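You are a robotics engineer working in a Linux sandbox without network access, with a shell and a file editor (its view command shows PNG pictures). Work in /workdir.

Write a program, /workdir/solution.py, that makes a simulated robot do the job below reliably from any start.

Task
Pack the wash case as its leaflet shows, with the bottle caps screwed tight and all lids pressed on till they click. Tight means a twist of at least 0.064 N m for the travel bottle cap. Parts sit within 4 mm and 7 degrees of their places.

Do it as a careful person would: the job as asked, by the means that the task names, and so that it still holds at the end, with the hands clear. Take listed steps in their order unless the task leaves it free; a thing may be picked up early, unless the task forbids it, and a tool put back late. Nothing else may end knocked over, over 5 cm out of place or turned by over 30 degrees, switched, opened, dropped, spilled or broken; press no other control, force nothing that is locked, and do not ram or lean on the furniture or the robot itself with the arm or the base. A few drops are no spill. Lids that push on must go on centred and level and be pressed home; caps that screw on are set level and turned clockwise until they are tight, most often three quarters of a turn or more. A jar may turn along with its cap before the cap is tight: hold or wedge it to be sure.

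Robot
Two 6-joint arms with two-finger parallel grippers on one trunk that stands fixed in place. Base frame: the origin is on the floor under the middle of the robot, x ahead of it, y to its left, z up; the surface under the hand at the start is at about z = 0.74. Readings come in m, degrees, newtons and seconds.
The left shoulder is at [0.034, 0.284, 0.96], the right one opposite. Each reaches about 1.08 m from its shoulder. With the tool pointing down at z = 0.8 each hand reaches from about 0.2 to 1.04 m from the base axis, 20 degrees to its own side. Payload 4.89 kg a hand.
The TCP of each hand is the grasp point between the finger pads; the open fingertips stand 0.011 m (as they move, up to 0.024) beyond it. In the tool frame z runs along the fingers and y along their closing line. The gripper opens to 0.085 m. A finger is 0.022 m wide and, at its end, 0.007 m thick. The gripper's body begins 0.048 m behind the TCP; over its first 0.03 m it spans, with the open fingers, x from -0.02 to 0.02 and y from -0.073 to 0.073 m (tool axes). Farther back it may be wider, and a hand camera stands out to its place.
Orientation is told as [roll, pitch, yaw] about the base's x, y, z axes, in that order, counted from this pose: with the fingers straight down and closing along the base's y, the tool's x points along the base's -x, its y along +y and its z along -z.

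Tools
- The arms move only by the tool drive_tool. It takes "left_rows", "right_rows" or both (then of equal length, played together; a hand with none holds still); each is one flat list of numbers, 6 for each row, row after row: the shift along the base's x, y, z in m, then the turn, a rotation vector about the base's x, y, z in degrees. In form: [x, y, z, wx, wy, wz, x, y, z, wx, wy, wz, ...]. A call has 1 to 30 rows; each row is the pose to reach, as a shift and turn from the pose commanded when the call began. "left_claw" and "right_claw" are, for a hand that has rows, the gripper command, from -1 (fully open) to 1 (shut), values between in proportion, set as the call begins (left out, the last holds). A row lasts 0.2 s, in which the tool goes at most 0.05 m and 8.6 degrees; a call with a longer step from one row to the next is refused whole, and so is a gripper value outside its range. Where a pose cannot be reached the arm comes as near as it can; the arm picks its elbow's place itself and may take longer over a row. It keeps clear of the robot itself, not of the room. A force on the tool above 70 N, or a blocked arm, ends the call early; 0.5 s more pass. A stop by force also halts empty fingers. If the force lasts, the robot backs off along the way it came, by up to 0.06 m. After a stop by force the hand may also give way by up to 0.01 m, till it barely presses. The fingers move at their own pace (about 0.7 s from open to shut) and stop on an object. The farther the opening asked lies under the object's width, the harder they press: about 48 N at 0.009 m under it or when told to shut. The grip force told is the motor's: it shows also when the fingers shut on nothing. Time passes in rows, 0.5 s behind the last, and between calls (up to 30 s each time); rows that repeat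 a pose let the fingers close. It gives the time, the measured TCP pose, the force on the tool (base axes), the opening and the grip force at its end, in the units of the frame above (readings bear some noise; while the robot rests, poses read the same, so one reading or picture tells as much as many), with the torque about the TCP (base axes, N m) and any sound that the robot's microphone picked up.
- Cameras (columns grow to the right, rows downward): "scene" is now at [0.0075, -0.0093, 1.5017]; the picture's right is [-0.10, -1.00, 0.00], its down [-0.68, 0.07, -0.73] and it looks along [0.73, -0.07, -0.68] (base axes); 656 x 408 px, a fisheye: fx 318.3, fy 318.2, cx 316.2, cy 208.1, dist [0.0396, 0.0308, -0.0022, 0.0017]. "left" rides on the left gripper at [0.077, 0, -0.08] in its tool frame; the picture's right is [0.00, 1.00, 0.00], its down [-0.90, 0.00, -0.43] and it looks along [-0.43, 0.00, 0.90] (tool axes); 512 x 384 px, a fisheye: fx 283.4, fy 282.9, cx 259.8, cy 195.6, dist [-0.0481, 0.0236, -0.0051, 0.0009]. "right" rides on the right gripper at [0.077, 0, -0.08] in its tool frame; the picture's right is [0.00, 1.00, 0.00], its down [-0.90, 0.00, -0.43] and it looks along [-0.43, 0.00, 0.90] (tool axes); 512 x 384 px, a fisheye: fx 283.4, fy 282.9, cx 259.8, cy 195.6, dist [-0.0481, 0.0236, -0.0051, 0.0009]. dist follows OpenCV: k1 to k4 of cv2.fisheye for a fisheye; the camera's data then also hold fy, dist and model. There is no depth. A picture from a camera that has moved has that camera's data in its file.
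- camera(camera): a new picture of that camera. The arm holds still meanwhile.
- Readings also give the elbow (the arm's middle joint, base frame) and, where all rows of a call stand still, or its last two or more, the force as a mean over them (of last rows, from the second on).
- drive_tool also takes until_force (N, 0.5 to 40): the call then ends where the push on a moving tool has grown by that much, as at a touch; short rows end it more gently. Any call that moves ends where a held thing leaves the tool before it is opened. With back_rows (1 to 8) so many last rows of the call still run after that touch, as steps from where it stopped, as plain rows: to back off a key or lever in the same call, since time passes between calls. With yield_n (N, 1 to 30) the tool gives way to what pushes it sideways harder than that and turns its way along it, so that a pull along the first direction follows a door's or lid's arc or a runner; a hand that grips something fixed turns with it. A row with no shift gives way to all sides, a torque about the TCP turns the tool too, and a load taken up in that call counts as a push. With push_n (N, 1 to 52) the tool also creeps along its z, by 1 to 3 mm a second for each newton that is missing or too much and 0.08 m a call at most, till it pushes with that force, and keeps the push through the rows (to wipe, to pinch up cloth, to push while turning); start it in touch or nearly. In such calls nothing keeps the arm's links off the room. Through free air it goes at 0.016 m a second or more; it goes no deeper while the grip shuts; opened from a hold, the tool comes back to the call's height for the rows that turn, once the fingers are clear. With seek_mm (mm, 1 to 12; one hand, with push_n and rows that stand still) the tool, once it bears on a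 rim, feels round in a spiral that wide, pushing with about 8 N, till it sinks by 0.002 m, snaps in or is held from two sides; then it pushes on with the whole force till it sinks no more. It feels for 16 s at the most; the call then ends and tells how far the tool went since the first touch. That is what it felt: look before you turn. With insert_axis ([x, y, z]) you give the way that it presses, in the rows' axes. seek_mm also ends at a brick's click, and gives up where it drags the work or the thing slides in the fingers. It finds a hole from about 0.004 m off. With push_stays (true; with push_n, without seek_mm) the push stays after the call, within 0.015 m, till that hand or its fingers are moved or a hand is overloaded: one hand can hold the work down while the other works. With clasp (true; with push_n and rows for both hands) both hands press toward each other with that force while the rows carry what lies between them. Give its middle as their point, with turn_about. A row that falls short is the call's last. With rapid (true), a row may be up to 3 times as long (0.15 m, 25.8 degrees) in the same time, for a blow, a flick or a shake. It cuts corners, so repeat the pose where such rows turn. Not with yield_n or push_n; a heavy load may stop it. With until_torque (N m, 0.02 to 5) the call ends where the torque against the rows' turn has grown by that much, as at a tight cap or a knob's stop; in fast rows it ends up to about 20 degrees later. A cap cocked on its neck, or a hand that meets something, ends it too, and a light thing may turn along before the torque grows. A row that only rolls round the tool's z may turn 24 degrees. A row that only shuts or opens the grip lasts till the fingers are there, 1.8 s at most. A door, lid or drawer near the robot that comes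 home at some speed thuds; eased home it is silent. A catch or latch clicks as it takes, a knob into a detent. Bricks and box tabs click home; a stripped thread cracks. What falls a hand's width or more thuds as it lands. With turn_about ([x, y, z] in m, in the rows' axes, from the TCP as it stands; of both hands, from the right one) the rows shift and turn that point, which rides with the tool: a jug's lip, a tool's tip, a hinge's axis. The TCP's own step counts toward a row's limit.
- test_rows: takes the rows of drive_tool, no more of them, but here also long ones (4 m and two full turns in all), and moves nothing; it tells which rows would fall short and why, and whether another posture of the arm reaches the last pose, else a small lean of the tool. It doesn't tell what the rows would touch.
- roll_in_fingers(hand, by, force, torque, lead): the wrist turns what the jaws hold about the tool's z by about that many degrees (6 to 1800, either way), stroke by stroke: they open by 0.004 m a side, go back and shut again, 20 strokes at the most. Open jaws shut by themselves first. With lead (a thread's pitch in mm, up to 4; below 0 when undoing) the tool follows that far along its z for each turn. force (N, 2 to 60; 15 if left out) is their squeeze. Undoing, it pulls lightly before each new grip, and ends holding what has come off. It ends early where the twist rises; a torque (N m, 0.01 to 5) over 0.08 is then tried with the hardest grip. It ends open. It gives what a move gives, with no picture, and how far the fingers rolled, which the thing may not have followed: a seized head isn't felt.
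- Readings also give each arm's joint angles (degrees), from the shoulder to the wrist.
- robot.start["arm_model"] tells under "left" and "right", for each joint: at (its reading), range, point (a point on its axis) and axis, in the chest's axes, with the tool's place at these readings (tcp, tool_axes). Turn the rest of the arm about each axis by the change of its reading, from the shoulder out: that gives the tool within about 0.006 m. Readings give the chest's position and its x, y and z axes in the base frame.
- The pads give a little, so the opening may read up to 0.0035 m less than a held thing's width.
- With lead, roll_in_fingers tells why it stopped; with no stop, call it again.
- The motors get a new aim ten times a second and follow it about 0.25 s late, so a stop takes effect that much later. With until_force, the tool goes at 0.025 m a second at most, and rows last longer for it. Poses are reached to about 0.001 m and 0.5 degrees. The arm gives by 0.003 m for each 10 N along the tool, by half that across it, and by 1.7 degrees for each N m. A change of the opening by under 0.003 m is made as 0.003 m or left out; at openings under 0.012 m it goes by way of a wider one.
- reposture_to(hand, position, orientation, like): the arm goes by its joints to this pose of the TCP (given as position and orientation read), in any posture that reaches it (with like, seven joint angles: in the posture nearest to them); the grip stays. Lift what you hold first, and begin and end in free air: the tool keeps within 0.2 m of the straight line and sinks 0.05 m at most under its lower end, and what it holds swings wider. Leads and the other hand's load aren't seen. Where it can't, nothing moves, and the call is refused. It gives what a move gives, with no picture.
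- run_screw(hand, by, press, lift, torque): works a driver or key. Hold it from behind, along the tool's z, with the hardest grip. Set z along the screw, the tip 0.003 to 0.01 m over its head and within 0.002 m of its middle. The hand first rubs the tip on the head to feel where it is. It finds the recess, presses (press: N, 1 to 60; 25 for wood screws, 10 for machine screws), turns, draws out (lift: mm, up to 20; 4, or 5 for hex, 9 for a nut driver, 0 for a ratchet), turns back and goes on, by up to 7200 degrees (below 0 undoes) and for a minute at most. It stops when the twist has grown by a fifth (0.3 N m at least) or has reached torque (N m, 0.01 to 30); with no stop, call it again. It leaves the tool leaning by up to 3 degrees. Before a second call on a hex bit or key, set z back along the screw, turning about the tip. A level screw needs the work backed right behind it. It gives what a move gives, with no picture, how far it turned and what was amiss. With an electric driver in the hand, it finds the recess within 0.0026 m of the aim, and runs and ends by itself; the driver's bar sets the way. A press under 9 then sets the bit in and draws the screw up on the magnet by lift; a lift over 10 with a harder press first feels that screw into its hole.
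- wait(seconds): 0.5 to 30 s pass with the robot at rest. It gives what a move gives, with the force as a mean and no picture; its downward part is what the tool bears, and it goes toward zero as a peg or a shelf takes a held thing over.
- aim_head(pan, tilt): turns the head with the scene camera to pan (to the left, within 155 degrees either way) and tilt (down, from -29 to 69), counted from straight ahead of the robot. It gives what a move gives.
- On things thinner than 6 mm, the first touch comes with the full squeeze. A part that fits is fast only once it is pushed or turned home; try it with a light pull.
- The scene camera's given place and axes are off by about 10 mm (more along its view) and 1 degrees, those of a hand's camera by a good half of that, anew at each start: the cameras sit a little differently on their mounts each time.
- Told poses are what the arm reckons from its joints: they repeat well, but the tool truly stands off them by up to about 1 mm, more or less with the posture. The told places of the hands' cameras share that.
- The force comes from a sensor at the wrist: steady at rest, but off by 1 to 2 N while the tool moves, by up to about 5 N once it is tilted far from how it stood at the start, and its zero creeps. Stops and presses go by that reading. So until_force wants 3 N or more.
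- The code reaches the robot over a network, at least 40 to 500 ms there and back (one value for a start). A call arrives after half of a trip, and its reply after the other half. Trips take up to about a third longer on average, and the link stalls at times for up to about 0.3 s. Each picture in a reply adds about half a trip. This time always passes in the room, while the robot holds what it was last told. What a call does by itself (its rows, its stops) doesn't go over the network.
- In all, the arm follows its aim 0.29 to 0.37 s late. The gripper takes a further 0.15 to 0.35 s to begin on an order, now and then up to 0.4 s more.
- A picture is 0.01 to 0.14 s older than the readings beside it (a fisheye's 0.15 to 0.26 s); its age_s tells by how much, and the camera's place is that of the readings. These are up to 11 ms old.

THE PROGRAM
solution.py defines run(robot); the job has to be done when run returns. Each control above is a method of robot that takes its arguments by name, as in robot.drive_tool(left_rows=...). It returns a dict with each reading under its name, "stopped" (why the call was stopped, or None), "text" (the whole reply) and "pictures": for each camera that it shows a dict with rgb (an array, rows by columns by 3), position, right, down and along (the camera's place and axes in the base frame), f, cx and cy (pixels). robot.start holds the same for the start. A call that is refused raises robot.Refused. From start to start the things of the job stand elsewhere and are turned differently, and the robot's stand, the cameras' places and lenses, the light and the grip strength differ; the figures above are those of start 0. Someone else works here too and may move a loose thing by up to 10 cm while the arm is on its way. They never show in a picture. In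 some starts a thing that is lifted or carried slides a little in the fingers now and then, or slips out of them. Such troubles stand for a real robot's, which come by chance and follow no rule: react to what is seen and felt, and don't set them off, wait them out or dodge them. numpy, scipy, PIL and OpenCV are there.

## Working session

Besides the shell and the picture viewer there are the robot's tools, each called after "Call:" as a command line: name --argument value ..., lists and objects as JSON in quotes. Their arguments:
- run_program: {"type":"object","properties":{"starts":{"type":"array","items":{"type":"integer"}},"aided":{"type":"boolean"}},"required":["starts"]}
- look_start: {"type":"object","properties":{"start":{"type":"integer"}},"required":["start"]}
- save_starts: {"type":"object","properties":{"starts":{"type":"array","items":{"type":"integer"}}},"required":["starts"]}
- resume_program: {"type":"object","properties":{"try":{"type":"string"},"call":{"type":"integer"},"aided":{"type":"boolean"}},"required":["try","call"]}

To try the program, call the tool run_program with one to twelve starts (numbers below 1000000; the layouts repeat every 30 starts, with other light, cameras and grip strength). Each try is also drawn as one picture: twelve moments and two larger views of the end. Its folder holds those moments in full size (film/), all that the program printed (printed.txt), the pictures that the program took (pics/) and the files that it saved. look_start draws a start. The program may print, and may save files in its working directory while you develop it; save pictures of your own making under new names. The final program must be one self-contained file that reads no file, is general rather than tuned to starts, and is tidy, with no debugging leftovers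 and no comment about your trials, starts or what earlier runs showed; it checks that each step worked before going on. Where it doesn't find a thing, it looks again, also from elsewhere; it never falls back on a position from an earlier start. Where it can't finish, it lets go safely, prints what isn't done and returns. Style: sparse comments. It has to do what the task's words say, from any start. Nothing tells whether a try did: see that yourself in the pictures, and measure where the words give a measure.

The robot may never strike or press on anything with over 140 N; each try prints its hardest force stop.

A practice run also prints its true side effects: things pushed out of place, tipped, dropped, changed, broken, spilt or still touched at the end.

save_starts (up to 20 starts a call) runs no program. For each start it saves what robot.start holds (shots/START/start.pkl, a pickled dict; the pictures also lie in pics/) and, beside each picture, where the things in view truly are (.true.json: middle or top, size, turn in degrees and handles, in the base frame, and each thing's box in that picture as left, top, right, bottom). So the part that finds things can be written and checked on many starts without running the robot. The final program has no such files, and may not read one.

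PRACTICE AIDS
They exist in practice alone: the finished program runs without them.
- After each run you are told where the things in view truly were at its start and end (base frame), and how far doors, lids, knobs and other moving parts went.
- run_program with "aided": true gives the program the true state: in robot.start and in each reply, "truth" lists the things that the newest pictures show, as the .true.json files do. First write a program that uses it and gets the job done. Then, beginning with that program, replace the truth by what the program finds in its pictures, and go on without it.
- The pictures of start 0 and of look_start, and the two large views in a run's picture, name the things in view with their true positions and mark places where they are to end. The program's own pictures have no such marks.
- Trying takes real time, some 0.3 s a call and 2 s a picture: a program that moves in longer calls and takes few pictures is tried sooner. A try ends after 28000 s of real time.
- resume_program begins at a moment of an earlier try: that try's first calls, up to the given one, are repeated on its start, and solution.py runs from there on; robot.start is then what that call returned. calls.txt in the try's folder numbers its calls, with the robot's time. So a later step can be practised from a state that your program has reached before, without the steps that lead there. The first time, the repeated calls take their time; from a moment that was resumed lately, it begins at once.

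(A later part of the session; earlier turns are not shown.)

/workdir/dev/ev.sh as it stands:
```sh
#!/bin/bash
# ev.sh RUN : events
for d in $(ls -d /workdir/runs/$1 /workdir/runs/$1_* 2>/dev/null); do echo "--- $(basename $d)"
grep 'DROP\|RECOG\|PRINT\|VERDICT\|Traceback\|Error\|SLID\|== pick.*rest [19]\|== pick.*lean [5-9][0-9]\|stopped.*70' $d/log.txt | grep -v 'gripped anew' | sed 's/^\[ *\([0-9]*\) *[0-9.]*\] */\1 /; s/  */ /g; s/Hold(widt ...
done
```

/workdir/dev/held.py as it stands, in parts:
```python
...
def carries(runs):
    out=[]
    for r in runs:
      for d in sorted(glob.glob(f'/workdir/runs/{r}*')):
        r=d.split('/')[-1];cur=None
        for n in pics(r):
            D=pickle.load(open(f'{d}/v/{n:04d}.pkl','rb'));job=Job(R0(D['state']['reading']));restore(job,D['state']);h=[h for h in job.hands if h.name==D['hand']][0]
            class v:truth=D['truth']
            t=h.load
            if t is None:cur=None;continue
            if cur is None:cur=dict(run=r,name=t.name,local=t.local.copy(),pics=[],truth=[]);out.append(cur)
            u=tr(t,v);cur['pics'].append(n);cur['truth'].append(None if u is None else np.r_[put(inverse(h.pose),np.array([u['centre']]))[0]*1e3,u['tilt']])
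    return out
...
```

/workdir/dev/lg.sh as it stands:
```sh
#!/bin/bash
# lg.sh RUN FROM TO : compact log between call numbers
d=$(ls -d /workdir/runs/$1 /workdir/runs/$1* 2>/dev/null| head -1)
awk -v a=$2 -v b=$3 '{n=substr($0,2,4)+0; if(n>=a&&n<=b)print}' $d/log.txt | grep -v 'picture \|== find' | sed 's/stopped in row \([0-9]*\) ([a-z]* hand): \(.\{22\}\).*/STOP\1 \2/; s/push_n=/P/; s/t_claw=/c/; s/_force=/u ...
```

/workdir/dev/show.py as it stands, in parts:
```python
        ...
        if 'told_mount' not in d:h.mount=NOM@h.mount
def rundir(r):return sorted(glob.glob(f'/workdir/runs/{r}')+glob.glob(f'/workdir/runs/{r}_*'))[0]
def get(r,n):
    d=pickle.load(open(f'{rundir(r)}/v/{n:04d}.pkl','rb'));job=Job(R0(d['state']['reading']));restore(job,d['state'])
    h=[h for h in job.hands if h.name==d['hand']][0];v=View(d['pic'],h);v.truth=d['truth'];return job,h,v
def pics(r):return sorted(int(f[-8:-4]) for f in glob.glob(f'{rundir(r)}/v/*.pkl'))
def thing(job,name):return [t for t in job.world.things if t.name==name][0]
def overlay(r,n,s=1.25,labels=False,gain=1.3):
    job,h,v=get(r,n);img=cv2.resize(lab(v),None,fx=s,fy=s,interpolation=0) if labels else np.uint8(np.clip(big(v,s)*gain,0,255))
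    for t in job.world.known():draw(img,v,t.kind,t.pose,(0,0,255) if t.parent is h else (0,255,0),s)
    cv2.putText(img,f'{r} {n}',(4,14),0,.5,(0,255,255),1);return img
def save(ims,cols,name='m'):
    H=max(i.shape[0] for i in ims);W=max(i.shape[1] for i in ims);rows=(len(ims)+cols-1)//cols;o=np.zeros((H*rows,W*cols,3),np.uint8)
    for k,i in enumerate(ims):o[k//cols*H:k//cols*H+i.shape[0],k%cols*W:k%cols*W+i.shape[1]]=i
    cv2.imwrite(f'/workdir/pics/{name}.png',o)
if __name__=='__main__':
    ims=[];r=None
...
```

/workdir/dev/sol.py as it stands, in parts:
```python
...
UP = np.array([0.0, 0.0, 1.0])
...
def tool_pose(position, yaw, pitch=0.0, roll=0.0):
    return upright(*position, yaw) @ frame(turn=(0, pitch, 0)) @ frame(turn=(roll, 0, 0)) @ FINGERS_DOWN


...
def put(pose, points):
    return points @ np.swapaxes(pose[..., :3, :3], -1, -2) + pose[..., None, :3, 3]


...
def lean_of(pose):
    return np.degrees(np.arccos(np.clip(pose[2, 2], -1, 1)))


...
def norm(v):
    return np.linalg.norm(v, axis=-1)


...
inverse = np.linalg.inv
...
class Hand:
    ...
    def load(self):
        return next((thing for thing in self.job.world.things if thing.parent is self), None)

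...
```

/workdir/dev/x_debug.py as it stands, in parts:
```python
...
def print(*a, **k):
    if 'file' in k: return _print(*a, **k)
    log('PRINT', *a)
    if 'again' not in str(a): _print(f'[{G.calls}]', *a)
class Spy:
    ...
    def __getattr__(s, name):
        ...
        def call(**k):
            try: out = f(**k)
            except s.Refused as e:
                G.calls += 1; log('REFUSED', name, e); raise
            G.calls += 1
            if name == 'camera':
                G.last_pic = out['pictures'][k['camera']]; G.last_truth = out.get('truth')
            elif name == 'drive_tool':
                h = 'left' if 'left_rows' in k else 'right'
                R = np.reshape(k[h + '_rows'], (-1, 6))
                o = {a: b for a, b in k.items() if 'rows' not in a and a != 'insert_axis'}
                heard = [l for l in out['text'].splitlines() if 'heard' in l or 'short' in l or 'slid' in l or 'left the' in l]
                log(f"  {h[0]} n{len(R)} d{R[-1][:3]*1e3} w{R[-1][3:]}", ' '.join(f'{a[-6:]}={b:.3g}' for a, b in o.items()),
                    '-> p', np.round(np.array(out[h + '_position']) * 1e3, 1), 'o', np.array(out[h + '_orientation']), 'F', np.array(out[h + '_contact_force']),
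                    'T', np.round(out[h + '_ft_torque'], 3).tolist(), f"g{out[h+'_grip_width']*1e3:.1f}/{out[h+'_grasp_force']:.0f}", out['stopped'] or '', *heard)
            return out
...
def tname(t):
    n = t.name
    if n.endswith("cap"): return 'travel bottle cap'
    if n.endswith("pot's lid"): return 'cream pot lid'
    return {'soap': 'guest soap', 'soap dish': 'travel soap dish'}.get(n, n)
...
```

Call:
run_program --starts '[3,5,20,22,24,25,26,27,28,29]' --aided true

```text
start 3: the program ran to its end; ended at 1217 s after 548 calls; force stops 0; side effects: none; picture: runs/033_start3/film.png
truly, at the start (base frame, m): wash case middle [0.809, -0.029, 0.757], turned -73.0 degrees; shampoo bottle middle [0.646, 0.126, 0.781], turned 119.0 degrees; shower gel bottle middle [0.73, 0.286, 0.781], turned 105.0 degrees; conditioner bottle middle [0.712, 0.207, 0.781], turned 98.0 degrees; day cream pot middle [0.647, 0.023, 0.754], turned 118.0 degrees; night cream pot middle [0.623, 0.194, 0.754], turned 80.0 degrees; toothbrush tube middle [0.997, 0.371, 0.789], turned -5.0 degrees; travel soap dish middle [0.626, -0.11, 0.749], turned -88.0 degrees; guest soap middle [0.696, -0.24, 0.752], turned -142.0 degrees; travel bottle cap middle [0.805, 0.38, 0.75], turned -39.0 degrees; travel bottle cap middle [0.825, 0.152, 0.75], turned -102.0 degrees; travel bottle cap middle [0.888, 0.148, 0.75], turned -163.0 degrees; cream pot lid middle [0.873, 0.248, 0.748], turned -118.0 degrees; cream pot lid middle [0.663, 0.398, 0.748], turned 160.0 degrees; soap dish lid middle [0.659, -0.402, 0.751], turned -114.0 degrees; wash case lid middle [0.941, -0.347, 0.797], turned 37.0 degrees
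truly, at the end (base frame, m): wash case middle [0.81, -0.03, 0.757], turned -73.0 degrees; shampoo bottle middle [0.82, 0.051, 0.789], turned -51.0 degrees; shower gel bottle middle [0.835, 0.001, 0.789], turned -1.0 degrees; conditioner bottle middle [0.85, -0.049, 0.789], turned -152.0 degrees; day cream pot middle [0.759, 0.033, 0.779], turned 82.0 degrees; night cream pot middle [0.775, -0.021, 0.779], turned 138.0 degrees; toothbrush tube middle [0.864, -0.097, 0.794], turned -109.0 degrees; travel soap dish middle [0.795, -0.09, 0.775], turned 107.0 degrees; travel bottle cap middle [0.835, 0.001, 0.828], turned 74.0 degrees; travel bottle cap middle [0.85, -0.049, 0.828], turned -16.0 degrees; travel bottle cap middle [0.82, 0.051, 0.828], turned -42.0 degrees; cream pot lid middle [0.759, 0.033, 0.795], turned -56.0 degrees; cream pot lid middle [0.775, -0.021, 0.795], turned 137.0 degrees; soap dish lid middle [0.795, -0.09, 0.789], turned -73.0 degrees; wash case lid middle [0.81, -0.03, 0.821], turned -73.0 degrees
[547] The wash case is packed and shut.
time 1216.5 calls 547 cpu 60 VERDICT BAD day cream pot:unseen soap:unseen caps [539, 540, 539]

start 5: the program ran to its end; ended at 1009 s after 488 calls; force stops 0; side effects: none; picture: runs/033_start5/film.png
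truly, at the start (base frame, m): wash case middle [0.788, 0.103, 0.757], turned -175.0 degrees; shampoo bottle middle [0.905, -0.052, 0.781], turned -89.0 degrees; shower gel bottle middle [0.748, 0.427, 0.781], turned -31.0 degrees; conditioner bottle middle [0.885, 0.353, 0.781], turned -104.0 degrees; day cream pot middle [0.891, 0.235, 0.754], turned -36.0 degrees; night cream pot middle [0.993, 0.297, 0.754], turned -168.0 degrees; toothbrush tube middle [0.829, 0.336, 0.789], turned 124.0 degrees; travel soap dish middle [0.669, -0.092, 0.749], turned -127.0 degrees; guest soap middle [0.848, -0.145, 0.752], turned -167.0 degrees; travel bottle cap middle [0.842, -0.053, 0.75], turned 27.0 degrees; travel bottle cap middle [0.71, 0.345, 0.75], turned -116.0 degrees; travel bottle cap middle [0.823, 0.255, 0.75], turned 27.0 degrees; cream pot lid middle [0.674, 0.265, 0.748], turned -154.0 degrees; cream pot lid middle [0.613, 0.134, 0.748], turned -173.0 degrees; soap dish lid middle [0.687, -0.358, 0.751], turned 148.0 degrees; wash case lid middle [0.954, -0.389, 0.797], turned -91.0 degrees
truly, at the end (base frame, m): wash case middle [0.791, 0.103, 0.757], turned -173.0 degrees; shampoo bottle middle [0.869, 0.08, 0.789], turned -135.0 degrees; shower gel bottle middle [0.818, 0.074, 0.789], turned -92.0 degrees; conditioner bottle middle [0.766, 0.067, 0.789], turned -136.0 degrees; day cream pot middle [0.86, 0.143, 0.779], turned -179.0 degrees; night cream pot middle [0.806, 0.136, 0.779], turned 80.0 degrees; toothbrush tube middle [0.717, 0.061, 0.794], turned 81.0 degrees; travel soap dish middle [0.733, 0.127, 0.775], turned 7.0 degrees; guest soap middle [0.733, 0.127, 0.783], turned 7.0 degrees; travel bottle cap middle [0.818, 0.074, 0.828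], turned -63.0 degrees; travel bottle cap middle [0.869, 0.08, 0.828], turned -1.0 degrees; travel bottle cap middle [0.766, 0.067, 0.828], turned 35.0 degrees; cream pot lid middle [0.86, 0.143, 0.795], turned 174.0 degrees; cream pot lid middle [0.806, 0.136, 0.795], turned 64.0 degrees; soap dish lid middle [0.733, 0.127, 0.789], turned 6.0 degrees; wash case lid middle [0.791, 0.103, 0.821], turned -173.0 degrees
[487] The wash case is packed and shut.
time 1008.9 calls 487 cpu 45 VERDICT ok caps [539, 540, 540]

start 20: the program ran to its end; ended at 1005 s after 481 calls; force stops 0; side effects: none; picture: runs/033_start20/film.png
truly, at the start (base frame, m): wash case middle [0.809, -0.031, 0.757], turned -179.0 degrees; shampoo bottle middle [0.901, 0.105, 0.781], turned 41.0 degrees; shower gel bottle middle [1.084, 0.382, 0.781], turned -116.0 degrees; conditioner bottle middle [0.853, 0.454, 0.781], turned 147.0 degrees; day cream pot middle [0.792, 0.569, 0.754], turned -132.0 degrees; night cream pot middle [0.952, 0.388, 0.754], turned -93.0 degrees; toothbrush tube middle [0.663, 0.347, 0.789], turned -81.0 degrees; travel soap dish middle [0.627, -0.061, 0.749], turned -125.0 degrees; guest soap middle [0.636, -0.184, 0.752], turned 158.0 degrees; travel bottle cap middle [0.846, 0.267, 0.75], turned 39.0 degrees; travel bottle cap middle [0.762, 0.363, 0.75], turned -46.0 degrees; travel bottle cap middle [0.727, 0.188, 0.75], turned -33.0 degrees; cream pot lid middle [0.619, 0.232, 0.748], turned -14.0 degrees; cream pot lid middle [0.648, 0.105, 0.748], turned -92.0 degrees; soap dish lid middle [0.727, -0.328, 0.751], turned 72.0 degrees; wash case lid middle [0.913, -0.258, 0.797], turned -114.0 degrees
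truly, at the end (base frame, m): wash case middle [0.811, -0.032, 0.757], turned -179.0 degrees; shampoo bottle middle [0.886, -0.062, 0.789], turned 42.0 degrees; shower gel bottle middle [0.834, -0.064, 0.789], turned 168.0 degrees; conditioner bottle middle [0.782, -0.065, 0.789], turned -16.0 degrees; day cream pot middle [0.884, 0.001, 0.779], turned 48.0 degrees; night cream pot middle [0.829, 0.0, 0.779], turned 128.0 degrees; toothbrush tube middle [0.733, -0.066, 0.794], turned -129.0 degrees; travel soap dish middle [0.756, -0.002, 0.775], turned -179.0 degrees; guest soap middle [0.756, -0.003, 0.783], turned 1.0 degrees; travel bottle cap middle [0.834, -0.064, 0.828], turned -36.0 degrees; travel bottle cap middle [0.782, -0.065, 0.828], turned 12.0 degrees; travel bottle cap middle [0.886, -0.062, 0.828], turned 29.0 degrees; cream pot lid middle [0.829, 0.0, 0.795], turned -62.0 degrees; cream pot lid middle [0.884, 0.001, 0.795], turned 29.0 degrees; soap dish lid middle [0.756, -0.002, 0.789], turned -178.0 degrees; wash case lid middle [0.811, -0.032, 0.821], turned -179.0 degrees
[480] The wash case is packed and shut.
time 1004.5 calls 480 cpu 44 VERDICT ok caps [540, 541, 540]

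start 22: the program ran to its end; ended at 1009 s after 526 calls; force stops 0; side effects: none; picture: runs/033_start22/film.png
truly, at the start (base frame, m): wash case middle [0.797, -0.08, 0.757], turned -91.0 degrees; shampoo bottle middle [0.667, 0.144, 0.781], turned 95.0 degrees; shower gel bottle middle [0.811, 0.25, 0.781], turned -95.0 degrees; conditioner bottle middle [0.708, 0.243, 0.781], turned -95.0 degrees; day cream pot middle [0.663, 0.053, 0.754], turned 150.0 degrees; night cream pot middle [0.784, 0.079, 0.754], turned -69.0 degrees; toothbrush tube middle [0.857, 0.114, 0.789], turned -148.0 degrees; travel soap dish middle [0.716, -0.346, 0.749], turned -155.0 degrees; guest soap middle [0.618, -0.247, 0.752], turned -83.0 degrees; travel bottle cap middle [0.908, 0.037, 0.75], turned 103.0 degrees; travel bottle cap middle [0.716, 0.313, 0.75], turned 160.0 degrees; travel bottle cap middle [0.615, 0.313, 0.75], turned -99.0 degrees; cream pot lid middle [0.627, -0.122, 0.748], turned -158.0 degrees; cream pot lid middle [0.621, -0.043, 0.748], turned -16.0 degrees; soap dish lid middle [0.699, -0.48, 0.751], turned 0.0 degrees; wash case lid middle [0.927, -0.416, 0.797], turned 64.0 degrees
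truly, at the end (base frame, m): wash case middle [0.795, -0.08, 0.757], turned -92.0 degrees; shampoo bottle middle [0.831, -0.008, 0.789], turned -149.0 degrees; shower gel bottle middle [0.829, -0.059, 0.789], turned 17.0 degrees; conditioner bottle middle [0.827, -0.112, 0.789], turned 25.0 degrees; day cream pot middle [0.767, -0.005, 0.779], turned 117.0 degrees; night cream pot middle [0.766, -0.06, 0.779], turned -11.0 degrees; toothbrush tube middle [0.825, -0.16, 0.794], turned -164.0 degrees; travel soap dish middle [0.762, -0.133, 0.775], turned 88.0 degrees; guest soap middle [0.763, -0.134, 0.783], turned -92.0 degrees; travel bottle cap middle [0.831, -0.008, 0.828], turned -175.0 degrees; travel bottle cap middle [0.829, -0.059, 0.828], turned 171.0 degrees; travel bottle cap middle [0.827, -0.112, 0.828], turned -70.0 degrees; cream pot lid middle [0.767, -0.005, 0.795], turned -111.0 degrees; cream pot lid middle [0.766, -0.06, 0.795], turned -28.0 degrees; soap dish lid middle [0.762, -0.133, 0.789], turned 88.0 degrees; wash case lid middle [0.795, -0.08, 0.821], turned -92.0 degrees
[525] The wash case is packed and shut.
time 1009.3 calls 525 cpu 54 VERDICT BAD day cream pot:unseen caps [540, 540, 539]

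start 24: the program ran to its end; ended at 1252 s after 545 calls; force stops 0; side effects: none; picture: runs/033_start24/film.png
truly, at the start (base frame, m): wash case middle [0.671, -0.365, 0.757], turned -53.0 degrees; shampoo bottle middle [0.954, -0.412, 0.781], turned -19.0 degrees; shower gel bottle middle [0.732, -0.559, 0.781], turned -36.0 degrees; conditioner bottle middle [0.804, -0.054, 0.781], turned -131.0 degrees; day cream pot middle [0.863, -0.175, 0.754], turned -25.0 degrees; night cream pot middle [0.77, -0.188, 0.754], turned -92.0 degrees; toothbrush tube middle [0.826, -0.29, 0.789], turned 36.0 degrees; travel soap dish middle [0.514, -0.479, 0.749], turned 148.0 degrees; guest soap middle [0.534, -0.712, 0.752], turned -38.0 degrees; travel bottle cap middle [1.009, -0.211, 0.75], turned -110.0 degrees; travel bottle cap middle [0.796, -0.491, 0.75], turned 26.0 degrees; travel bottle cap middle [1.018, -0.44, 0.75], turned -127.0 degrees; cream pot lid middle [0.696, -0.145, 0.748], turned 56.0 degrees; cream pot lid middle [0.93, -0.333, 0.748], turned 153.0 degrees; soap dish lid middle [0.447, -0.582, 0.751], turned -105.0 degrees; wash case lid middle [0.355, -0.763, 0.797], turned 41.0 degrees
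truly, at the end (base frame, m): wash case middle [0.67, -0.365, 0.757], turned -53.0 degrees; shampoo bottle middle [0.652, -0.287, 0.789], turned -21.0 degrees; shower gel bottle middle [0.683, -0.328, 0.789], turned -143.0 degrees; conditioner bottle middle [0.715, -0.37, 0.789], turned -132.0 degrees; day cream pot middle [0.602, -0.326, 0.779], turned -65.0 degrees; night cream pot middle [0.634, -0.369, 0.779], turned -79.0 degrees; toothbrush tube middle [0.745, -0.409, 0.794], turned 26.0 degrees; travel soap dish middle [0.678, -0.427, 0.775], turned -53.0 degrees; travel bottle cap middle [0.652, -0.287, 0.828], turned 134.0 degrees; travel bottle cap middle [0.683, -0.328, 0.828], turned 176.0 degrees; travel bottle cap middle [0.715, -0.37, 0.828], turned 57.0 degrees; cream pot lid middle [0.634, -0.369, 0.795], turned -22.0 degrees; cream pot lid middle [0.602, -0.326, 0.795], turned -44.0 degrees; soap dish lid middle [0.678, -0.427, 0.789], turned 127.0 degrees; wash case lid middle [0.67, -0.365, 0.821], turned -53.0 degrees
[544] The wash case is packed and shut.
time 1251.8 calls 544 cpu 52 VERDICT BAD soap:unseen caps [540, 540, 540]

start 25: the program ran to its end; ended at 1118 s after 478 calls; force stops 0; side effects: none; picture: runs/033_start25/film.png
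truly, at the start (base frame, m): wash case middle [0.762, 0.016, 0.757], turned -101.0 degrees; shampoo bottle middle [0.896, -0.091, 0.781], turned -76.0 degrees; shower gel bottle middle [0.923, 0.231, 0.781], turned 66.0 degrees; conditioner bottle middle [0.738, 0.355, 0.781], turned 107.0 degrees; day cream pot middle [0.615, 0.04, 0.754], turned 158.0 degrees; night cream pot middle [0.856, 0.27, 0.754], turned 6.0 degrees; toothbrush tube middle [0.797, 0.33, 0.789], turned -5.0 degrees; travel soap dish middle [0.663, -0.183, 0.749], turned -23.0 degrees; guest soap middle [0.9, -0.181, 0.752], turned -49.0 degrees; travel bottle cap middle [0.7, 0.255, 0.75], turned -42.0 degrees; travel bottle cap middle [0.634, 0.178, 0.75], turned -83.0 degrees; travel bottle cap middle [0.647, 0.341, 0.75], turned -53.0 degrees; cream pot lid middle [0.903, 0.111, 0.748], turned 63.0 degrees; cream pot lid middle [0.94, 0.366, 0.748], turned -16.0 degrees; soap dish lid middle [0.689, -0.367, 0.751], turned -78.0 degrees; wash case lid middle [0.874, -0.371, 0.797], turned -118.0 degrees
truly, at the end (base frame, m): wash case middle [0.767, 0.016, 0.757], turned -102.0 degrees; shampoo bottle middle [0.815, 0.082, 0.789], turned 27.0 degrees; shower gel bottle middle [0.803, 0.031, 0.789], turned -37.0 degrees; conditioner bottle middle [0.792, -0.02, 0.789], turned 33.0 degrees; day cream pot middle [0.752, 0.096, 0.779], turned 145.0 degrees; night cream pot middle [0.74, 0.042, 0.779], turned 32.0 degrees; toothbrush tube middle [0.781, -0.067, 0.794], turned 22.0 degrees; travel soap dish middle [0.726, -0.029, 0.775], turned -102.0 degrees; guest soap middle [0.726, -0.029, 0.783], turned -103.0 degrees; travel bottle cap middle [0.792, -0.02, 0.828], turned 115.0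 degrees; travel bottle cap middle [0.815, 0.082, 0.828], turned -50.0 degrees; travel bottle cap middle [0.803, 0.031, 0.828], turned -175.0 degrees; cream pot lid middle [0.74, 0.042, 0.795], turned -29.0 degrees; cream pot lid middle [0.752, 0.096, 0.795], turned 61.0 degrees; soap dish lid middle [0.726, -0.029, 0.789], turned 77.0 degrees; wash case lid middle [0.767, 0.016, 0.821], turned 78.0 degrees
[477] The wash case is packed and shut.
time 1117.7 calls 477 cpu 41 VERDICT ok caps [539, 539, 541]

start 26: the program ran to its end; ended at 1057 s after 483 calls; force stops 0; side effects: none; picture: runs/033_start26/film.png
truly, at the start (base frame, m): wash case middle [0.795, -0.032, 0.757], turned -91.0 degrees; shampoo bottle middle [0.929, 0.272, 0.781], turned -17.0 degrees; shower gel bottle middle [0.998, 0.372, 0.781], turned -104.0 degrees; conditioner bottle middle [0.931, 0.155, 0.781], turned 178.0 degrees; day cream pot middle [0.776, 0.23, 0.754], turned -153.0 degrees; night cream pot middle [0.695, 0.27, 0.754], turned -94.0 degrees; toothbrush tube middle [0.733, 0.525, 0.789], turned 102.0 degrees; travel soap dish middle [0.667, -0.006, 0.749], turned 76.0 degrees; guest soap middle [0.733, -0.21, 0.752], turned -166.0 degrees; travel bottle cap middle [0.95, 0.465, 0.75], turned 54.0 degrees; travel bottle cap middle [0.846, 0.18, 0.75], turned -179.0 degrees; travel bottle cap middle [0.778, 0.121, 0.75], turned -82.0 degrees; cream pot lid middle [0.698, 0.146, 0.748], turned 176.0 degrees; cream pot lid middle [0.713, 0.4, 0.748], turned -33.0 degrees; soap dish lid middle [0.693, -0.426, 0.751], turned 6.0 degrees; wash case lid middle [0.945, -0.275, 0.797], turned 150.0 degrees
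truly, at the end (base frame, m): wash case middle [0.795, -0.031, 0.757], turned -91.0 degrees; shampoo bottle middle [0.829, 0.043, 0.789], turned -116.0 degrees; shower gel bottle middle [0.828, -0.01, 0.789], turned -112.0 degrees; conditioner bottle middle [0.828, -0.061, 0.789], turned 168.0 degrees; day cream pot middle [0.766, 0.043, 0.779], turned 175.0 degrees; night cream pot middle [0.765, -0.011, 0.779], turned -96.0 degrees; toothbrush tube middle [0.826, -0.111, 0.794], turned -79.0 degrees; travel soap dish middle [0.763, -0.084, 0.775], turned 89.0 degrees; guest soap middle [0.763, -0.083, 0.783], turned 88.0 degrees; travel bottle cap middle [0.829, 0.043, 0.828], turned 78.0 degrees; travel bottle cap middle [0.828, -0.01, 0.828], turned 93.0 degrees; travel bottle cap middle [0.828, -0.061, 0.828], turned 176.0 degrees; cream pot lid middle [0.765, -0.011, 0.795], turned -7.0 degrees; cream pot lid middle [0.766, 0.043, 0.795], turned 66.0 degrees; soap dish lid middle [0.763, -0.084, 0.789], turned -91.0 degrees; wash case lid middle [0.795, -0.031, 0.821], turned -91.0 degrees
[482] The wash case is packed and shut.
time 1056.2 calls 482 cpu 44 VERDICT ok caps [540, 540, 541]

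start 27: the program ran to its end; ended at 1610 s after 657 calls; force stops 0; side effects: none; picture: runs/033_start27/film.png
truly, at the start (base frame, m): wash case middle [0.815, -0.014, 0.757], turned 86.0 degrees; shampoo bottle middle [0.641, 0.16, 0.781], turned -159.0 degrees; shower gel bottle middle [0.634, 0.096, 0.781], turned -68.0 degrees; conditioner bottle middle [1.02, 0.324, 0.781], turned 54.0 degrees; day cream pot middle [0.721, 0.308, 0.754], turned -63.0 degrees; night cream pot middle [0.802, 0.322, 0.754], turned -72.0 degrees; toothbrush tube middle [0.844, 0.247, 0.789], turned 5.0 degrees; travel soap dish middle [0.663, -0.108, 0.749], turned 56.0 degrees; guest soap middle [0.67, -0.239, 0.752], turned -54.0 degrees; travel bottle cap middle [0.702, 0.129, 0.75], turned -72.0 degrees; travel bottle cap middle [0.785, 0.147, 0.75], turned 145.0 degrees; travel bottle cap middle [0.948, 0.402, 0.75], turned 60.0 degrees; cream pot lid middle [0.627, 0.002, 0.748], turned 127.0 degrees; cream pot lid middle [0.879, 0.301, 0.748], turned 13.0 degrees; soap dish lid middle [0.628, -0.427, 0.751], turned -131.0 degrees; wash case lid middle [0.869, -0.361, 0.797], turned -26.0 degrees
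truly, at the end (base frame, m): wash case middle [0.827, -0.006, 0.757], turned 87.0 degrees; shampoo bottle middle [0.792, -0.079, 0.789], turned -79.0 degrees; shower gel bottle middle [0.795, -0.027, 0.789], turned 58.0 degrees; conditioner bottle middle [0.797, 0.025, 0.789], turned -109.0 degrees; day cream pot middle [0.855, -0.081, 0.779], turned 124.0 degrees; night cream pot middle [0.857, -0.026, 0.779], turned -118.0 degrees; toothbrush tube middle [0.799, 0.074, 0.794], turned -48.0 degrees; travel soap dish middle [0.861, 0.047, 0.775], turned 88.0 degrees; guest soap middle [0.86, 0.046, 0.783], turned -93.0 degrees; travel bottle cap middle [0.795, -0.027, 0.828], turned 52.0 degrees; travel bottle cap middle [0.797, 0.025, 0.828], turned -149.0 degrees; travel bottle cap middle [0.792, -0.079, 0.828], turned -137.0 degrees; cream pot lid middle [0.855, -0.081, 0.795], turned -97.0 degrees; cream pot lid middle [0.857, -0.026, 0.795], turned -130.0 degrees; soap dish lid middle [0.861, 0.047, 0.789], turned -92.0 degrees; wash case lid middle [0.827, -0.006, 0.821], turned -93.0 degrees
[656] The wash case is packed and shut.
time 1609.6 calls 656 cpu 65 VERDICT ok caps [540, 540, 540]

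start 28: the program ran to its end; ended at 1031 s after 501 calls; force stops 0; side effects: none; picture: runs/033_start28/film.png
truly, at the start (base frame, m): wash case middle [0.82, -0.036, 0.757], turned -4.0 degrees; shampoo bottle middle [0.665, 0.263, 0.781], turned 87.0 degrees; shower gel bottle middle [0.709, 0.163, 0.781], turned 104.0 degrees; conditioner bottle middle [0.81, 0.223, 0.781], turned 130.0 degrees; day cream pot middle [0.843, 0.405, 0.754], turned -163.0 degrees; night cream pot middle [0.746, 0.311, 0.754], turned -113.0 degrees; toothbrush tube middle [0.654, 0.346, 0.789], turned 178.0 degrees; travel soap dish middle [0.697, -0.241, 0.749], turned -105.0 degrees; guest soap middle [0.891, -0.285, 0.752], turned 127.0 degrees; travel bottle cap middle [0.937, 0.274, 0.75], turned 176.0 degrees; travel bottle cap middle [0.826, 0.288, 0.75], turned 69.0 degrees; travel bottle cap middle [0.723, 0.388, 0.75], turned 78.0 degrees; cream pot lid middle [0.685, 0.096, 0.748], turned 91.0 degrees; cream pot lid middle [0.897, 0.123, 0.748], turned -61.0 degrees; soap dish lid middle [0.722, -0.514, 0.751], turned -98.0 degrees; wash case lid middle [0.902, -0.445, 0.797], turned -12.0 degrees
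truly, at the end (base frame, m): wash case middle [0.822, -0.036, 0.757], turned -4.0 degrees; shampoo bottle middle [0.751, 0.0, 0.789], turned -17.0 degrees; shower gel bottle middle [0.802, -0.003, 0.789], turned 101.0 degrees; conditioner bottle middle [0.855, -0.006, 0.789], turned -36.0 degrees; day cream pot middle [0.746, -0.063, 0.779], turned 123.0 degrees; night cream pot middle [0.802, -0.065, 0.779], turned -162.0 degrees; toothbrush tube middle [0.903, -0.009, 0.794], turned 35.0 degrees; travel soap dish middle [0.874, -0.07, 0.775], turned 176.0 degrees; guest soap middle [0.876, -0.07, 0.783], turned -4.0 degrees; travel bottle cap middle [0.751, 0.0, 0.828], turned -99.0 degrees; travel bottle cap middle [0.855, -0.006, 0.828], turned 57.0 degrees; travel bottle cap middle [0.802, -0.003, 0.828], turned 175.0 degrees; cream pot lid middle [0.802, -0.065, 0.795], turned -74.0 degrees; cream pot lid middle [0.746, -0.063, 0.795], turned 156.0 degrees; soap dish lid middle [0.874, -0.07, 0.789], turned 177.0 degrees; wash case lid middle [0.822, -0.036, 0.821], turned -4.0 degrees
[500] The wash case is packed and shut.
time 1031.0 calls 500 cpu 46 VERDICT ok caps [540, 540, 539]

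start 29: the program ran to its end; ended at 1355 s after 597 calls; force stops 0; side effects: none; picture: runs/033_start29/film.png
truly, at the start (base frame, m): wash case middle [0.778, 0.144, 0.757], turned -171.0 degrees; shampoo bottle middle [0.832, 0.001, 0.781], turned -110.0 degrees; shower gel bottle middle [0.825, 0.379, 0.781], turned -177.0 degrees; conditioner bottle middle [0.731, 0.294, 0.781], turned -11.0 degrees; day cream pot middle [0.85, 0.489, 0.754], turned -99.0 degrees; night cream pot middle [0.611, 0.31, 0.754], turned -59.0 degrees; toothbrush tube middle [0.92, 0.283, 0.789], turned -93.0 degrees; travel soap dish middle [0.649, -0.193, 0.749], turned 161.0 degrees; guest soap middle [0.796, -0.073, 0.752], turned -114.0 degrees; travel bottle cap middle [0.904, 0.004, 0.75], turned 139.0 degrees; travel bottle cap middle [0.611, 0.25, 0.75], turned 96.0 degrees; travel bottle cap middle [0.843, 0.293, 0.75], turned -163.0 degrees; cream pot lid middle [0.68, -0.055, 0.748], turned -86.0 degrees; cream pot lid middle [0.708, 0.506, 0.748], turned 24.0 degrees; soap dish lid middle [0.647, -0.297, 0.751], turned -44.0 degrees; wash case lid middle [0.874, -0.254, 0.797], turned 154.0 degrees
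truly, at the end (base frame, m): wash case middle [0.796, 0.126, 0.757], turned -161.0 degrees; shampoo bottle middle [0.876, 0.119, 0.789], turned 86.0 degrees; shower gel bottle middle [0.827, 0.102, 0.789], turned 96.0 degrees; conditioner bottle middle [0.778, 0.085, 0.789], turned -107.0 degrees; day cream pot middle [0.856, 0.179, 0.779], turned 50.0 degrees; night cream pot middle [0.805, 0.16, 0.779], turned -128.0 degrees; toothbrush tube middle [0.732, 0.069, 0.794], turned 132.0 degrees; travel soap dish middle [0.735, 0.138, 0.775], turned -161.0 degrees; guest soap middle [0.735, 0.138, 0.783], turned 20.0 degrees; travel bottle cap middle [0.778, 0.085, 0.828], turned -114.0 degrees; travel bottle cap middle [0.827, 0.102, 0.828], turned -122.0 degrees; travel bottle cap middle [0.876, 0.119, 0.828], turned 3.0 degrees; cream pot lid middle [0.805, 0.16, 0.795], turned -157.0 degrees; cream pot lid middle [0.856, 0.179, 0.795], turned 163.0 degrees; soap dish lid middle [0.735, 0.138, 0.789], turned -161.0 degrees; wash case lid middle [0.796, 0.126, 0.821], turned -161.0 degrees
[596] The wash case is packed and shut.
time 1354.0 calls 596 cpu 66 VERDICT ok caps [540, 541, 537]
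```

```bash
cd /workdir/dev; ./ev.sh 033; for s in 3 5 20 22 24 25 26 27 28 29; do echo -n "$s: "; grep -c 'LOWER' ../runs/033_start$s/log.txt | tr '\n' ' '; grep -c 'slipped\|left the' ../runs/033_start$s/log.txt; done
```

```text
--- 033_start20
480 PRINT The wash case is packed and shut. | 480 VERDICT ok caps [540, 541, 540] | 
--- 033_start22
286 SLID? [ 0. -0. 0.95] [-0. -0. 0.] | 404 soap dish has moved | 525 PRINT The wash case is packed and shut. | 525 VERDICT BAD day cream pot:unseen caps [540, 540, 539] | 
--- 033_start24
41 SLID? [-0.08 0. 2.3 ] [-0. 0.45 -0. ] | 128 SLID? [-0.32 0.01 1.37] [ 0. -0.45 0. ] | 260 SLID? [11.49 0.02 11.96] [ 0. 0. -0.] | 419 PRINT something stands in the way of the soap dish | 544 PRINT The wash case is packed and shut. | 544 VERDICT BAD soap:unseen caps [540, 540, 540] | 
--- 033_start25
422 SLID? [ 6.15 0. -4.41] [ -0. -12.9 -0. ] | 428 SLID? [ 0.6 0. -1.07] [-0. -7.95 -0. ] | 477 PRINT The wash case is packed and shut. | 477 VERDICT ok caps [539, 539, 541] | 
--- 033_start26
110 SLID? [-1.19 0. 1.24] [ 0. 4.95 -0.01] | 344 SLID? [0.7 0.01 3.29] [ 0. 1.95 -0. ] | 482 PRINT The wash case is packed and shut. | 482 VERDICT ok caps [540, 540, 541] | 
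--- 033_start27
106 shampoo bottle's cap has moved | 474 fingers did not take the soap dish lid as meant | 522 SLID? [ 2.73 -0.02 -2.3 ] [-0. 1.5 -0.01] | 588 SLID? [ 1.07 -0.01 -1.2 ] [ 0. -8.1 0.06] | 592 soap dish lid does not go in | 656 PRINT The wash case is packed and shut. | 656 VERDICT ok caps [540, 540, 540] | 
--- 033_start28
500 PRINT The wash case is packed and shut. | 500 VERDICT ok caps [540, 540, 539] | 
--- 033_start29
102 shampoo bottle's cap has moved | 246 SLID? [-6.89 0. 4.09] [-0. -4.65 0. ] | 246 wash case has moved | 248 wash case has moved | 260 toothbrush tube does not go in | 276 R True 4 lean 91 err [-0.09 -0.38 0.29] False t 90 | 276 pick left 25.5,68 lean 90 rest 90 cost 30.1 | 308 R True 4 lean 90 err [ 0.18 -0.49 0.1 ] False t 90 | 308 pick left 25.5,68 lean 60 rest 0 cost 11.2 | 596 PRINT The wash case is packed and shut. | 596 VERDICT ok caps [540, 541, 537] | 
--- 033_start3
232 SLID? [-0.39 -0.01 1.57] [ 0. 0. -0.] | 302 SLID? [0.15 0.01 4. ] [-0. 0.45 -0. ] | 346 SLID? [ 0.55 -0.04 5.7 ] [-0. -1.05 -0.01] | 399 soap dish has moved | 547 PRINT The wash case is packed and shut. | 547 VERDICT BAD day cream pot:unseen soap:unseen caps [539, 540, 539] | 
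--- 033_start5
408 SLID? [-0.3 0.01 4.69] [-0. -1.5 0. ] | 487 PRINT The wash case is packed and shut. | 487 VERDICT ok caps [539, 540, 540] | 
3: 16 4
5: 18 0
20: 16 0
22: 23 0
24: 21 2
25: 16 0
26: 17 0
27: 33 0
28: 18 0
29: 18 0
```

```bash
cd /workdir/dev; ./lg.sh 033_start29 234 262 'xxx' | cut -c1-190; grep -h 'slipped\|left the' ../runs/033_start3/log.txt ../runs/033_start24/log.txt | cut -c1-60,150-330
```

```text
234 fit wash case give6 131/133=0.95 move [0.31 0.04 0.] [0. 0. 0.14]
234 errs wash case:[0.07 0.3 -0. 0.49]
234 fit wash case give0.7 131/134=0.94 move [-0.01 -0. -0.] [0. 0. -0.]
234 == pick toothbrush tube left Hold(width=25.5, tips=68, yaw=0.0, aside=0.0, cost=0.0) lean 0 rest 0 cost 0.0
235 l n24 d[213.26 183.24 -0.15] w[0. 0. 150.62] c0.0706 -> p [919.2 282.2 890.8] o [-0.1 0.2 0.1] F [-0.3 -0.4 0.4] T [0.08, -0.05, 0.0] g38.4/0 
236 fit wash case give6 46/47=0.88 move [-0.16 -0.63 -0.] [0. 0. 0.]
236 errs wash case:[0.06 0.3 -0. 0.49]
237 l n1 d[0.69 0.24 0.] w[0.03 -0.06 -0.02] -> p [920.1 282.4 890.7] o [-0.1 0.2 0.1] F [-0.3 -0.3 0.6] T [0.08, -0.04, 0.0] g38.4/0 
238 l n6 d[-0.11 0.12 -18.02] w[0.03 -0.06 -0.02] uf7 -> p [920.1 283. 873.] o [-0.1 0.2 0.1] F [0.4 -0.2 0.8] T [0.05, 0.03, 0.01] g38.4/0 
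239 fit wash case give6 42/44=0.86 move [0.14 -0.56 -0.] [0. 0. 0.04]
239 errs wash case:[0.06 0.3 -0. 0.49]
240 l n1 d[-0.09 0.21 0.] w[0.03 -0.06 -0.02] -> p [920.1 283. 873.] o [-0.1 0.2 0.1] F [0.5 -0.2 0.6] T [0.06, 0.06, 0.0] g38.4/0 
241 l n11 d[-0.1 0.03 -40.81] w[0.03 -0.06 -0.02] uf7 -> p [919.9 282.8 832.4] o [0. -0.3 0.1] F [0.1 -0.3 1.] T [0.06, -0.01, 0.01] g38.4/0 
242 fit wash case give6 27/28=0.82 move [-0.08 -0.65 -0.] [0. 0. 0.03]
242 errs wash case:[0.06 0.3 -0. 0.49]
243 l n5 d[0. 0. 0.] w[0. 0. 0.] c0.588 -> p [919.9 282.7 832.5] o [0. -0.3 0.1] F [0.1 -0.1 0.9] T [0.04, -0.01, 0.02] g26.0/32 
244 fit toothbrush tube give1.0 53/60=0.82 move [0.06 0.14 0.] [0. 0. -0.]
244 == place left
245 l n29 d[-213.77 -183.8 46.85] w[-0.07 -0.2 -40.53] -> p [705.8 99.3 879.7] o [0.1 -0.5 -40.3] F [0.1 0.3 3.1] T [0.08, 0.01, -0.01] g26.4/33 
246 SLID? [-6.89 0. 4.09] [-0. -4.65 0.]
246 fit wash case give6 24/161=0.14 move [1.78 -1.11 -0.] [0. 0. -4.29]
246 fit soap give6 17/17=0.77 move [0.18 -0.81 0.] [0. 0. -0.]
246 errs wash case:[0.72 -0.08 0. -0.37] shampoo bottle:[-160.27 21.34 0.5] shower gel bottle:[-61.06 49.72 0.5] conditioner bottle:[41.52 77.47 0.5] toothbrush tube:[-0.75 -2.48 8.]
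246 PRINT the wash case has moved; trying again
246 == place left
247 l n18 d[141.54 84.33 4.08] w[1.02 4.8 56.06] -> p [846.8 183.7 882.7] o [0. 4.1 15.6] F [0.5 -0.6 0.2] T [0.11, 0.05, -0.01] g26.0/33 
248 fit wash case give6 28/156=0.17 move [2.85 -1.59 0.] [0. 0. -3.02]
248 errs wash case:LOST toothbrush tube:[1.98 -1.38 7.91]
248 PRINT the wash case has moved; trying again
248 == place left
249 l n17 d[-56.94 -57.36 99.38] w[-0.24 -4.35 -37.55] -> p [790.6 126.6 982.3] o [0.2 0.2 -21.9] F [0.3 -0.3 0.3] T [0.05, 0.05, 0.0] g26.0/32 
250 errs wash case:[0.46 0.51 0. -0.44] toothbrush tube:[-0.02 -2.02 7.57]
251 l n24 d[-61.93 -60.24 -99.15] w[5.32 0.43 -128.4] -> p [728.1 66. 883.8] o [0.2 4.2 -150.3] F [0.2 -0.3 0.3] T [0.07, 0.0, -0.02] g26.0/32 
252 fit wash case give6 104/145=0.69 move [-0.42 -0.25 0.] [0. 0. -0.05]
252 errs wash case:[0.04 0.26 0. -0.48] toothbrush tube:[-2.97 1.17 7.01]
252 fit wash case give0.7 101/140=0.70 move [-0.04 -0.01 0.] [0. 0. -0.01]
253 l n1 d[-0.39 -0.17 0.] w[0.07 -0.01 -0.07] -> p [728.1 66. 883.7] o [0.2 4.2 -150.3] F [0.2 -0.2 0.2] T [0.06, 0.0, -0.02] g26.0/32 
254 l n4 d[-0.03 -0.03 -8.73] w[0.07 -0.01 -0.04] uf6 -> p [728.4 65.5 878.4] o [-0.2 4.4 -150.4] F [0.2 -0.2 1.1] T [0.03, 0.0, -0.01] g26.0/32 STOP4 the force on the tool 
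254 LOWER toothbrush tube straight felt [0. 0. 0.] height 36.6
254 == set_down left 
255 l n30 d[123.44 267.36 -29.61] w[0. -0.28 150.43] -> p [852. 333.3 848.2] o [0.2 4.4 0.] F [0.1 -0.5 0.1] T [0.09, 0.0, 0.0] g26.0/32 
256 l n1 d[0. 0. 0.] w[0. 0. 0.] -> p [852. 333.3 848.2] o [0.2 4.4 0.] F [0.3 -0.5 0.1] T [0.1, 0.03, 0.0] g26.0/32 
257 fit wash case give6 64/68=0.88 move [0.22 -0.43 0.] [0. 0. 0.07]
257 errs wash case:[0. 0.25 0. -0.49] toothbrush tube:[1.94 -2.39 7.42]
258 l n12 d[-0.05 -0.13 -17.82] w[-0.06 -0.02 0.02] uf5 -> p [852. 333.2 845.2] o [0.2 4.4 0.] F [0.5 -0.3 0.6] T [0.09, 0.03, 0.01] g26.0/31 STOP6 the force on the tool 
259 l n5 d[0. 0. 0.] w[0. 0. 0.] c0.0706 -> p [852. 333.2 845.2] o [0.2 4.4 0.] F [0.3 -0.3 0.4] T [0.08, 0.03, 0.0] g39.6/0 
260 l n5 d[0. 0. 46.37] w[0. 0. 0.] -> p [852.1 333.2 891.8] o [0.2 4.4 0.] F [0.2 -0.7 0.2] T [0.11, 0.04, -0.02] g39.6/0 
260 PRINT the toothbrush tube does not go in; trying again
261 l n14 d[-79.79 68.78 116.02] w[-11.5 -29.95 -40.26] -> p [772.3 401.7 1008.] o [-0.2 -27. -41.2] F [-0.1 -0.2 -0.2] T [0.05, -0.03, -0.08] g39.6/0 
[ 199  451.0]   l n30 d[  23.13 -199.75  103.54] w[ -0.07   .23, 0.02] g21.6/0 stopped in row 12 (left hand): the held thing left the tool; the commanded pose is now the measured one stopped in row 12 (left hand): the held thing left the too
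[ 199  454.6] PRINT the conditioner bottle's cap slipped out
[ 459 1016.4]   r n30 d[134.98 299.85  67.31] w[ 0.34  0.01 -0.2] g72.8/2 stopped in row 16 (right hand): the held thing left the tool; the commanded pose is now the measured one stopped in row 16 (right hand): the held thing left the tool; 
[ 459 1020.8] PRINT the soap dish lid slipped out of the fin
[ 281  660.1]   r n30 d[-153.87 -383.23   12.38] w[ 0.01  0. 0.01, 0.04] g38.4/0 stopped in row 24 (right hand): the held thing left the tool; the commanded pose is now the measured one stopped in row 24 (right hand): the held thing left the
[ 281  666.5] PRINT the day cream pot slipped out of the fin
```

```bash
cd /workdir/dev; cat > /tmp/a.py <<'E'
import sys; sys.path.insert(0,'/workdir/dev')
from show import *
ims=[]
for n in (244,246,248):
    job,h,v=get('033_start29',n);t=thing(job,'toothbrush tube')
    u=[u for u in v.truth if u['name']=='toothbrush tube'][0];print(n,u.get('tilt'),put(inverse(h.pose),np.array([u['centre']]))*1e3, put(inverse(h.pose),put(t.pose,UP[None]*.049))*1e3)
    im=overlay('033_start29',n,2.5,gain=1.6);ims.append(im[330:900,420:880])
save(ims,3)
E
python3 /tmp/a.py
```

```text
244 0 [[ 0.127  0.3   43.5  ]] [[ 0.365  0.385 43.499]]
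246 12 [[-1.502  2.506 55.72 ]] [[ 0.309  0.142 43.499]]
248 17 [[-1.641  2.005 55.725]] [[-2.608  0.142 47.725]]
```

View /workdir/pics/m.png

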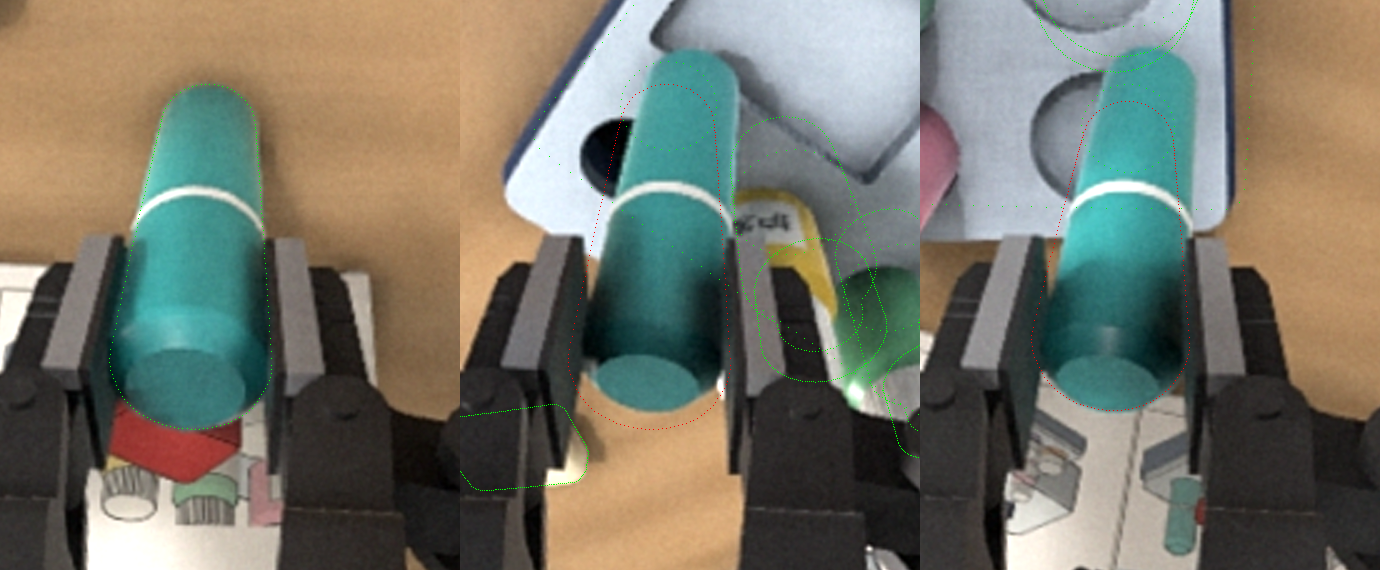

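```bash
cd /workdir/dev; cat > sl2.py <<'E'
# slide tracking against the truth: for each picture with a load, rerun follow_slide from the logged state
from show import *
import os,re
def cases(runs):
    for d in sorted(sum((glob.glob(f'/workdir/runs/{r}_*') for r in runs),[])):
        r=os.path.basename(d);first=None;seen=None
        for n in pics(r):
            s=pickle.load(open(f'{d}/v/{n:04d}.pkl','rb'));st=s['state']
            hi=[i for i,h in enumerate(st['hands']) if h['name']==s['hand']][0]
            T=[t for t in st['things'] if t['parent']==('hand',hi)]
            name=tname(type('T',(),dict(name=T[0]['name']))) if T else None
            if not T or not s['truth']: first=n;seen=None;continue
            t=T[0];rd=st['reading'];tool=tool_pose(rd[s['hand']+'_position'],*rd[s['hand']+'_orientation'][::-1])
            U=[u for u in s['truth'] if u['name']==name]
            if not U:continue
            u=min(U,key=lambda u:norm(np.array(u['centre'])-tool[:3,3]))
            c=put(inverse(tool),np.array([u['centre']]))[0]*1e3
            yield r,first,n,t['name'],c,u.get('tilt',0),seen is None
            seen=n
if __name__=='__main__':
    out=[]
    for r,first,n,name,c,tilt,fresh in cases(sys.argv[1:]):
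        if not fresh: continue
        job,h,v=get(r,n);t=h.load
        c0=put(t.local,UP[None]*t.kind.height/2)[0]*1e3
        if norm(c-c0)>2 or abs(tilt-lean_of(t.pose))>2.5: out.append((r,first,n));print(r,first,n,name,np.round(c-c0,1),tilt)
    pickle.dump(out,open('sl2.pkl','wb'))
E
python3 sl2.py 029 033
```

```text
029_start11 38 40 shampoo bottle [ 0.4 -0.5  3.6] 0
029_start11 423 426 soap dish lid [2.2 0.  0.9] 0
029_start14 493 496 wash case lid [ 1.2 -1.   2. ] 0
029_start15 455 457 soap dish lid [ 2.7 -0.   1. ] 0
029_start17 484 487 soap dish lid [ 2.8 -0.1  1.2] 0
029_start21 512 515 wash case lid [-2.1  0.  -0.4] 0
029_start22 126 129 shampoo bottle's cap [0.8 0.4 1.1] 180
029_start22 219 221 shampoo bottle's cap [1.2 0.7 0.9] 180
029_start22 310 312 shampoo bottle's cap [1.6 0.1 0.4] 180
029_start22 401 403 shampoo bottle's cap [-0.2  0.1  0. ] 180
029_start22 492 494 shampoo bottle's cap [0.4 0.2 0.9] 180
029_start22 583 585 shampoo bottle's cap [ 0.7 -0.5  0.3] 180
029_start22 674 676 shampoo bottle's cap [ 0.8  0.5 -0. ] 180
029_start23 432 434 soap dish lid [ 2.5 -0.2  0.6] 0
029_start3 40 42 shampoo bottle [0.9 0.4 3.1] 0
029_start3 262 265 toothbrush tube [10.6  0.3 15.5] 0
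029_start5 242 245 toothbrush tube [0.1 0.9 2.6] 0
033_start20 423 426 soap dish lid [ 2.  -0.2  0. ] 0
033_start22 461 463 soap dish lid [ 2.3 -0.4  0. ] 0
033_start24 39 41 shampoo bottle [0.7 0.  2.2] 0
033_start24 258 260 toothbrush tube [11.3  0.2 12.2] 0
033_start26 341 344 night cream pot's lid [0.9 0.4 4.6] 0
033_start27 491 494 soap dish lid [ 2.2 -1.1 -0.1] 0
033_start28 441 444 soap dish lid [ 1.8  0.9 -0.4] 0
033_start29 244 246 toothbrush tube [-1.8  2.4 12.2] 12
033_start29 318 320 toothbrush tube [ 2.2  0.3 -1.7] 0
033_start29 569 572 wash case lid [-2.2 -0.9  0.4] 0
033_start3 300 302 day cream pot [ 0.5 -0.   3.5] 0
033_start3 344 346 day cream pot's lid [0.7 0.4 6.1] 1
033_start3 521 524 wash case lid [-1.9  0.8 -0.5] 0
033_start5 405 408 soap [-0.5 -0.9  4.5] 0
033_start5 460 463 wash case lid [-2.1 -0.3  0.4] 0
```

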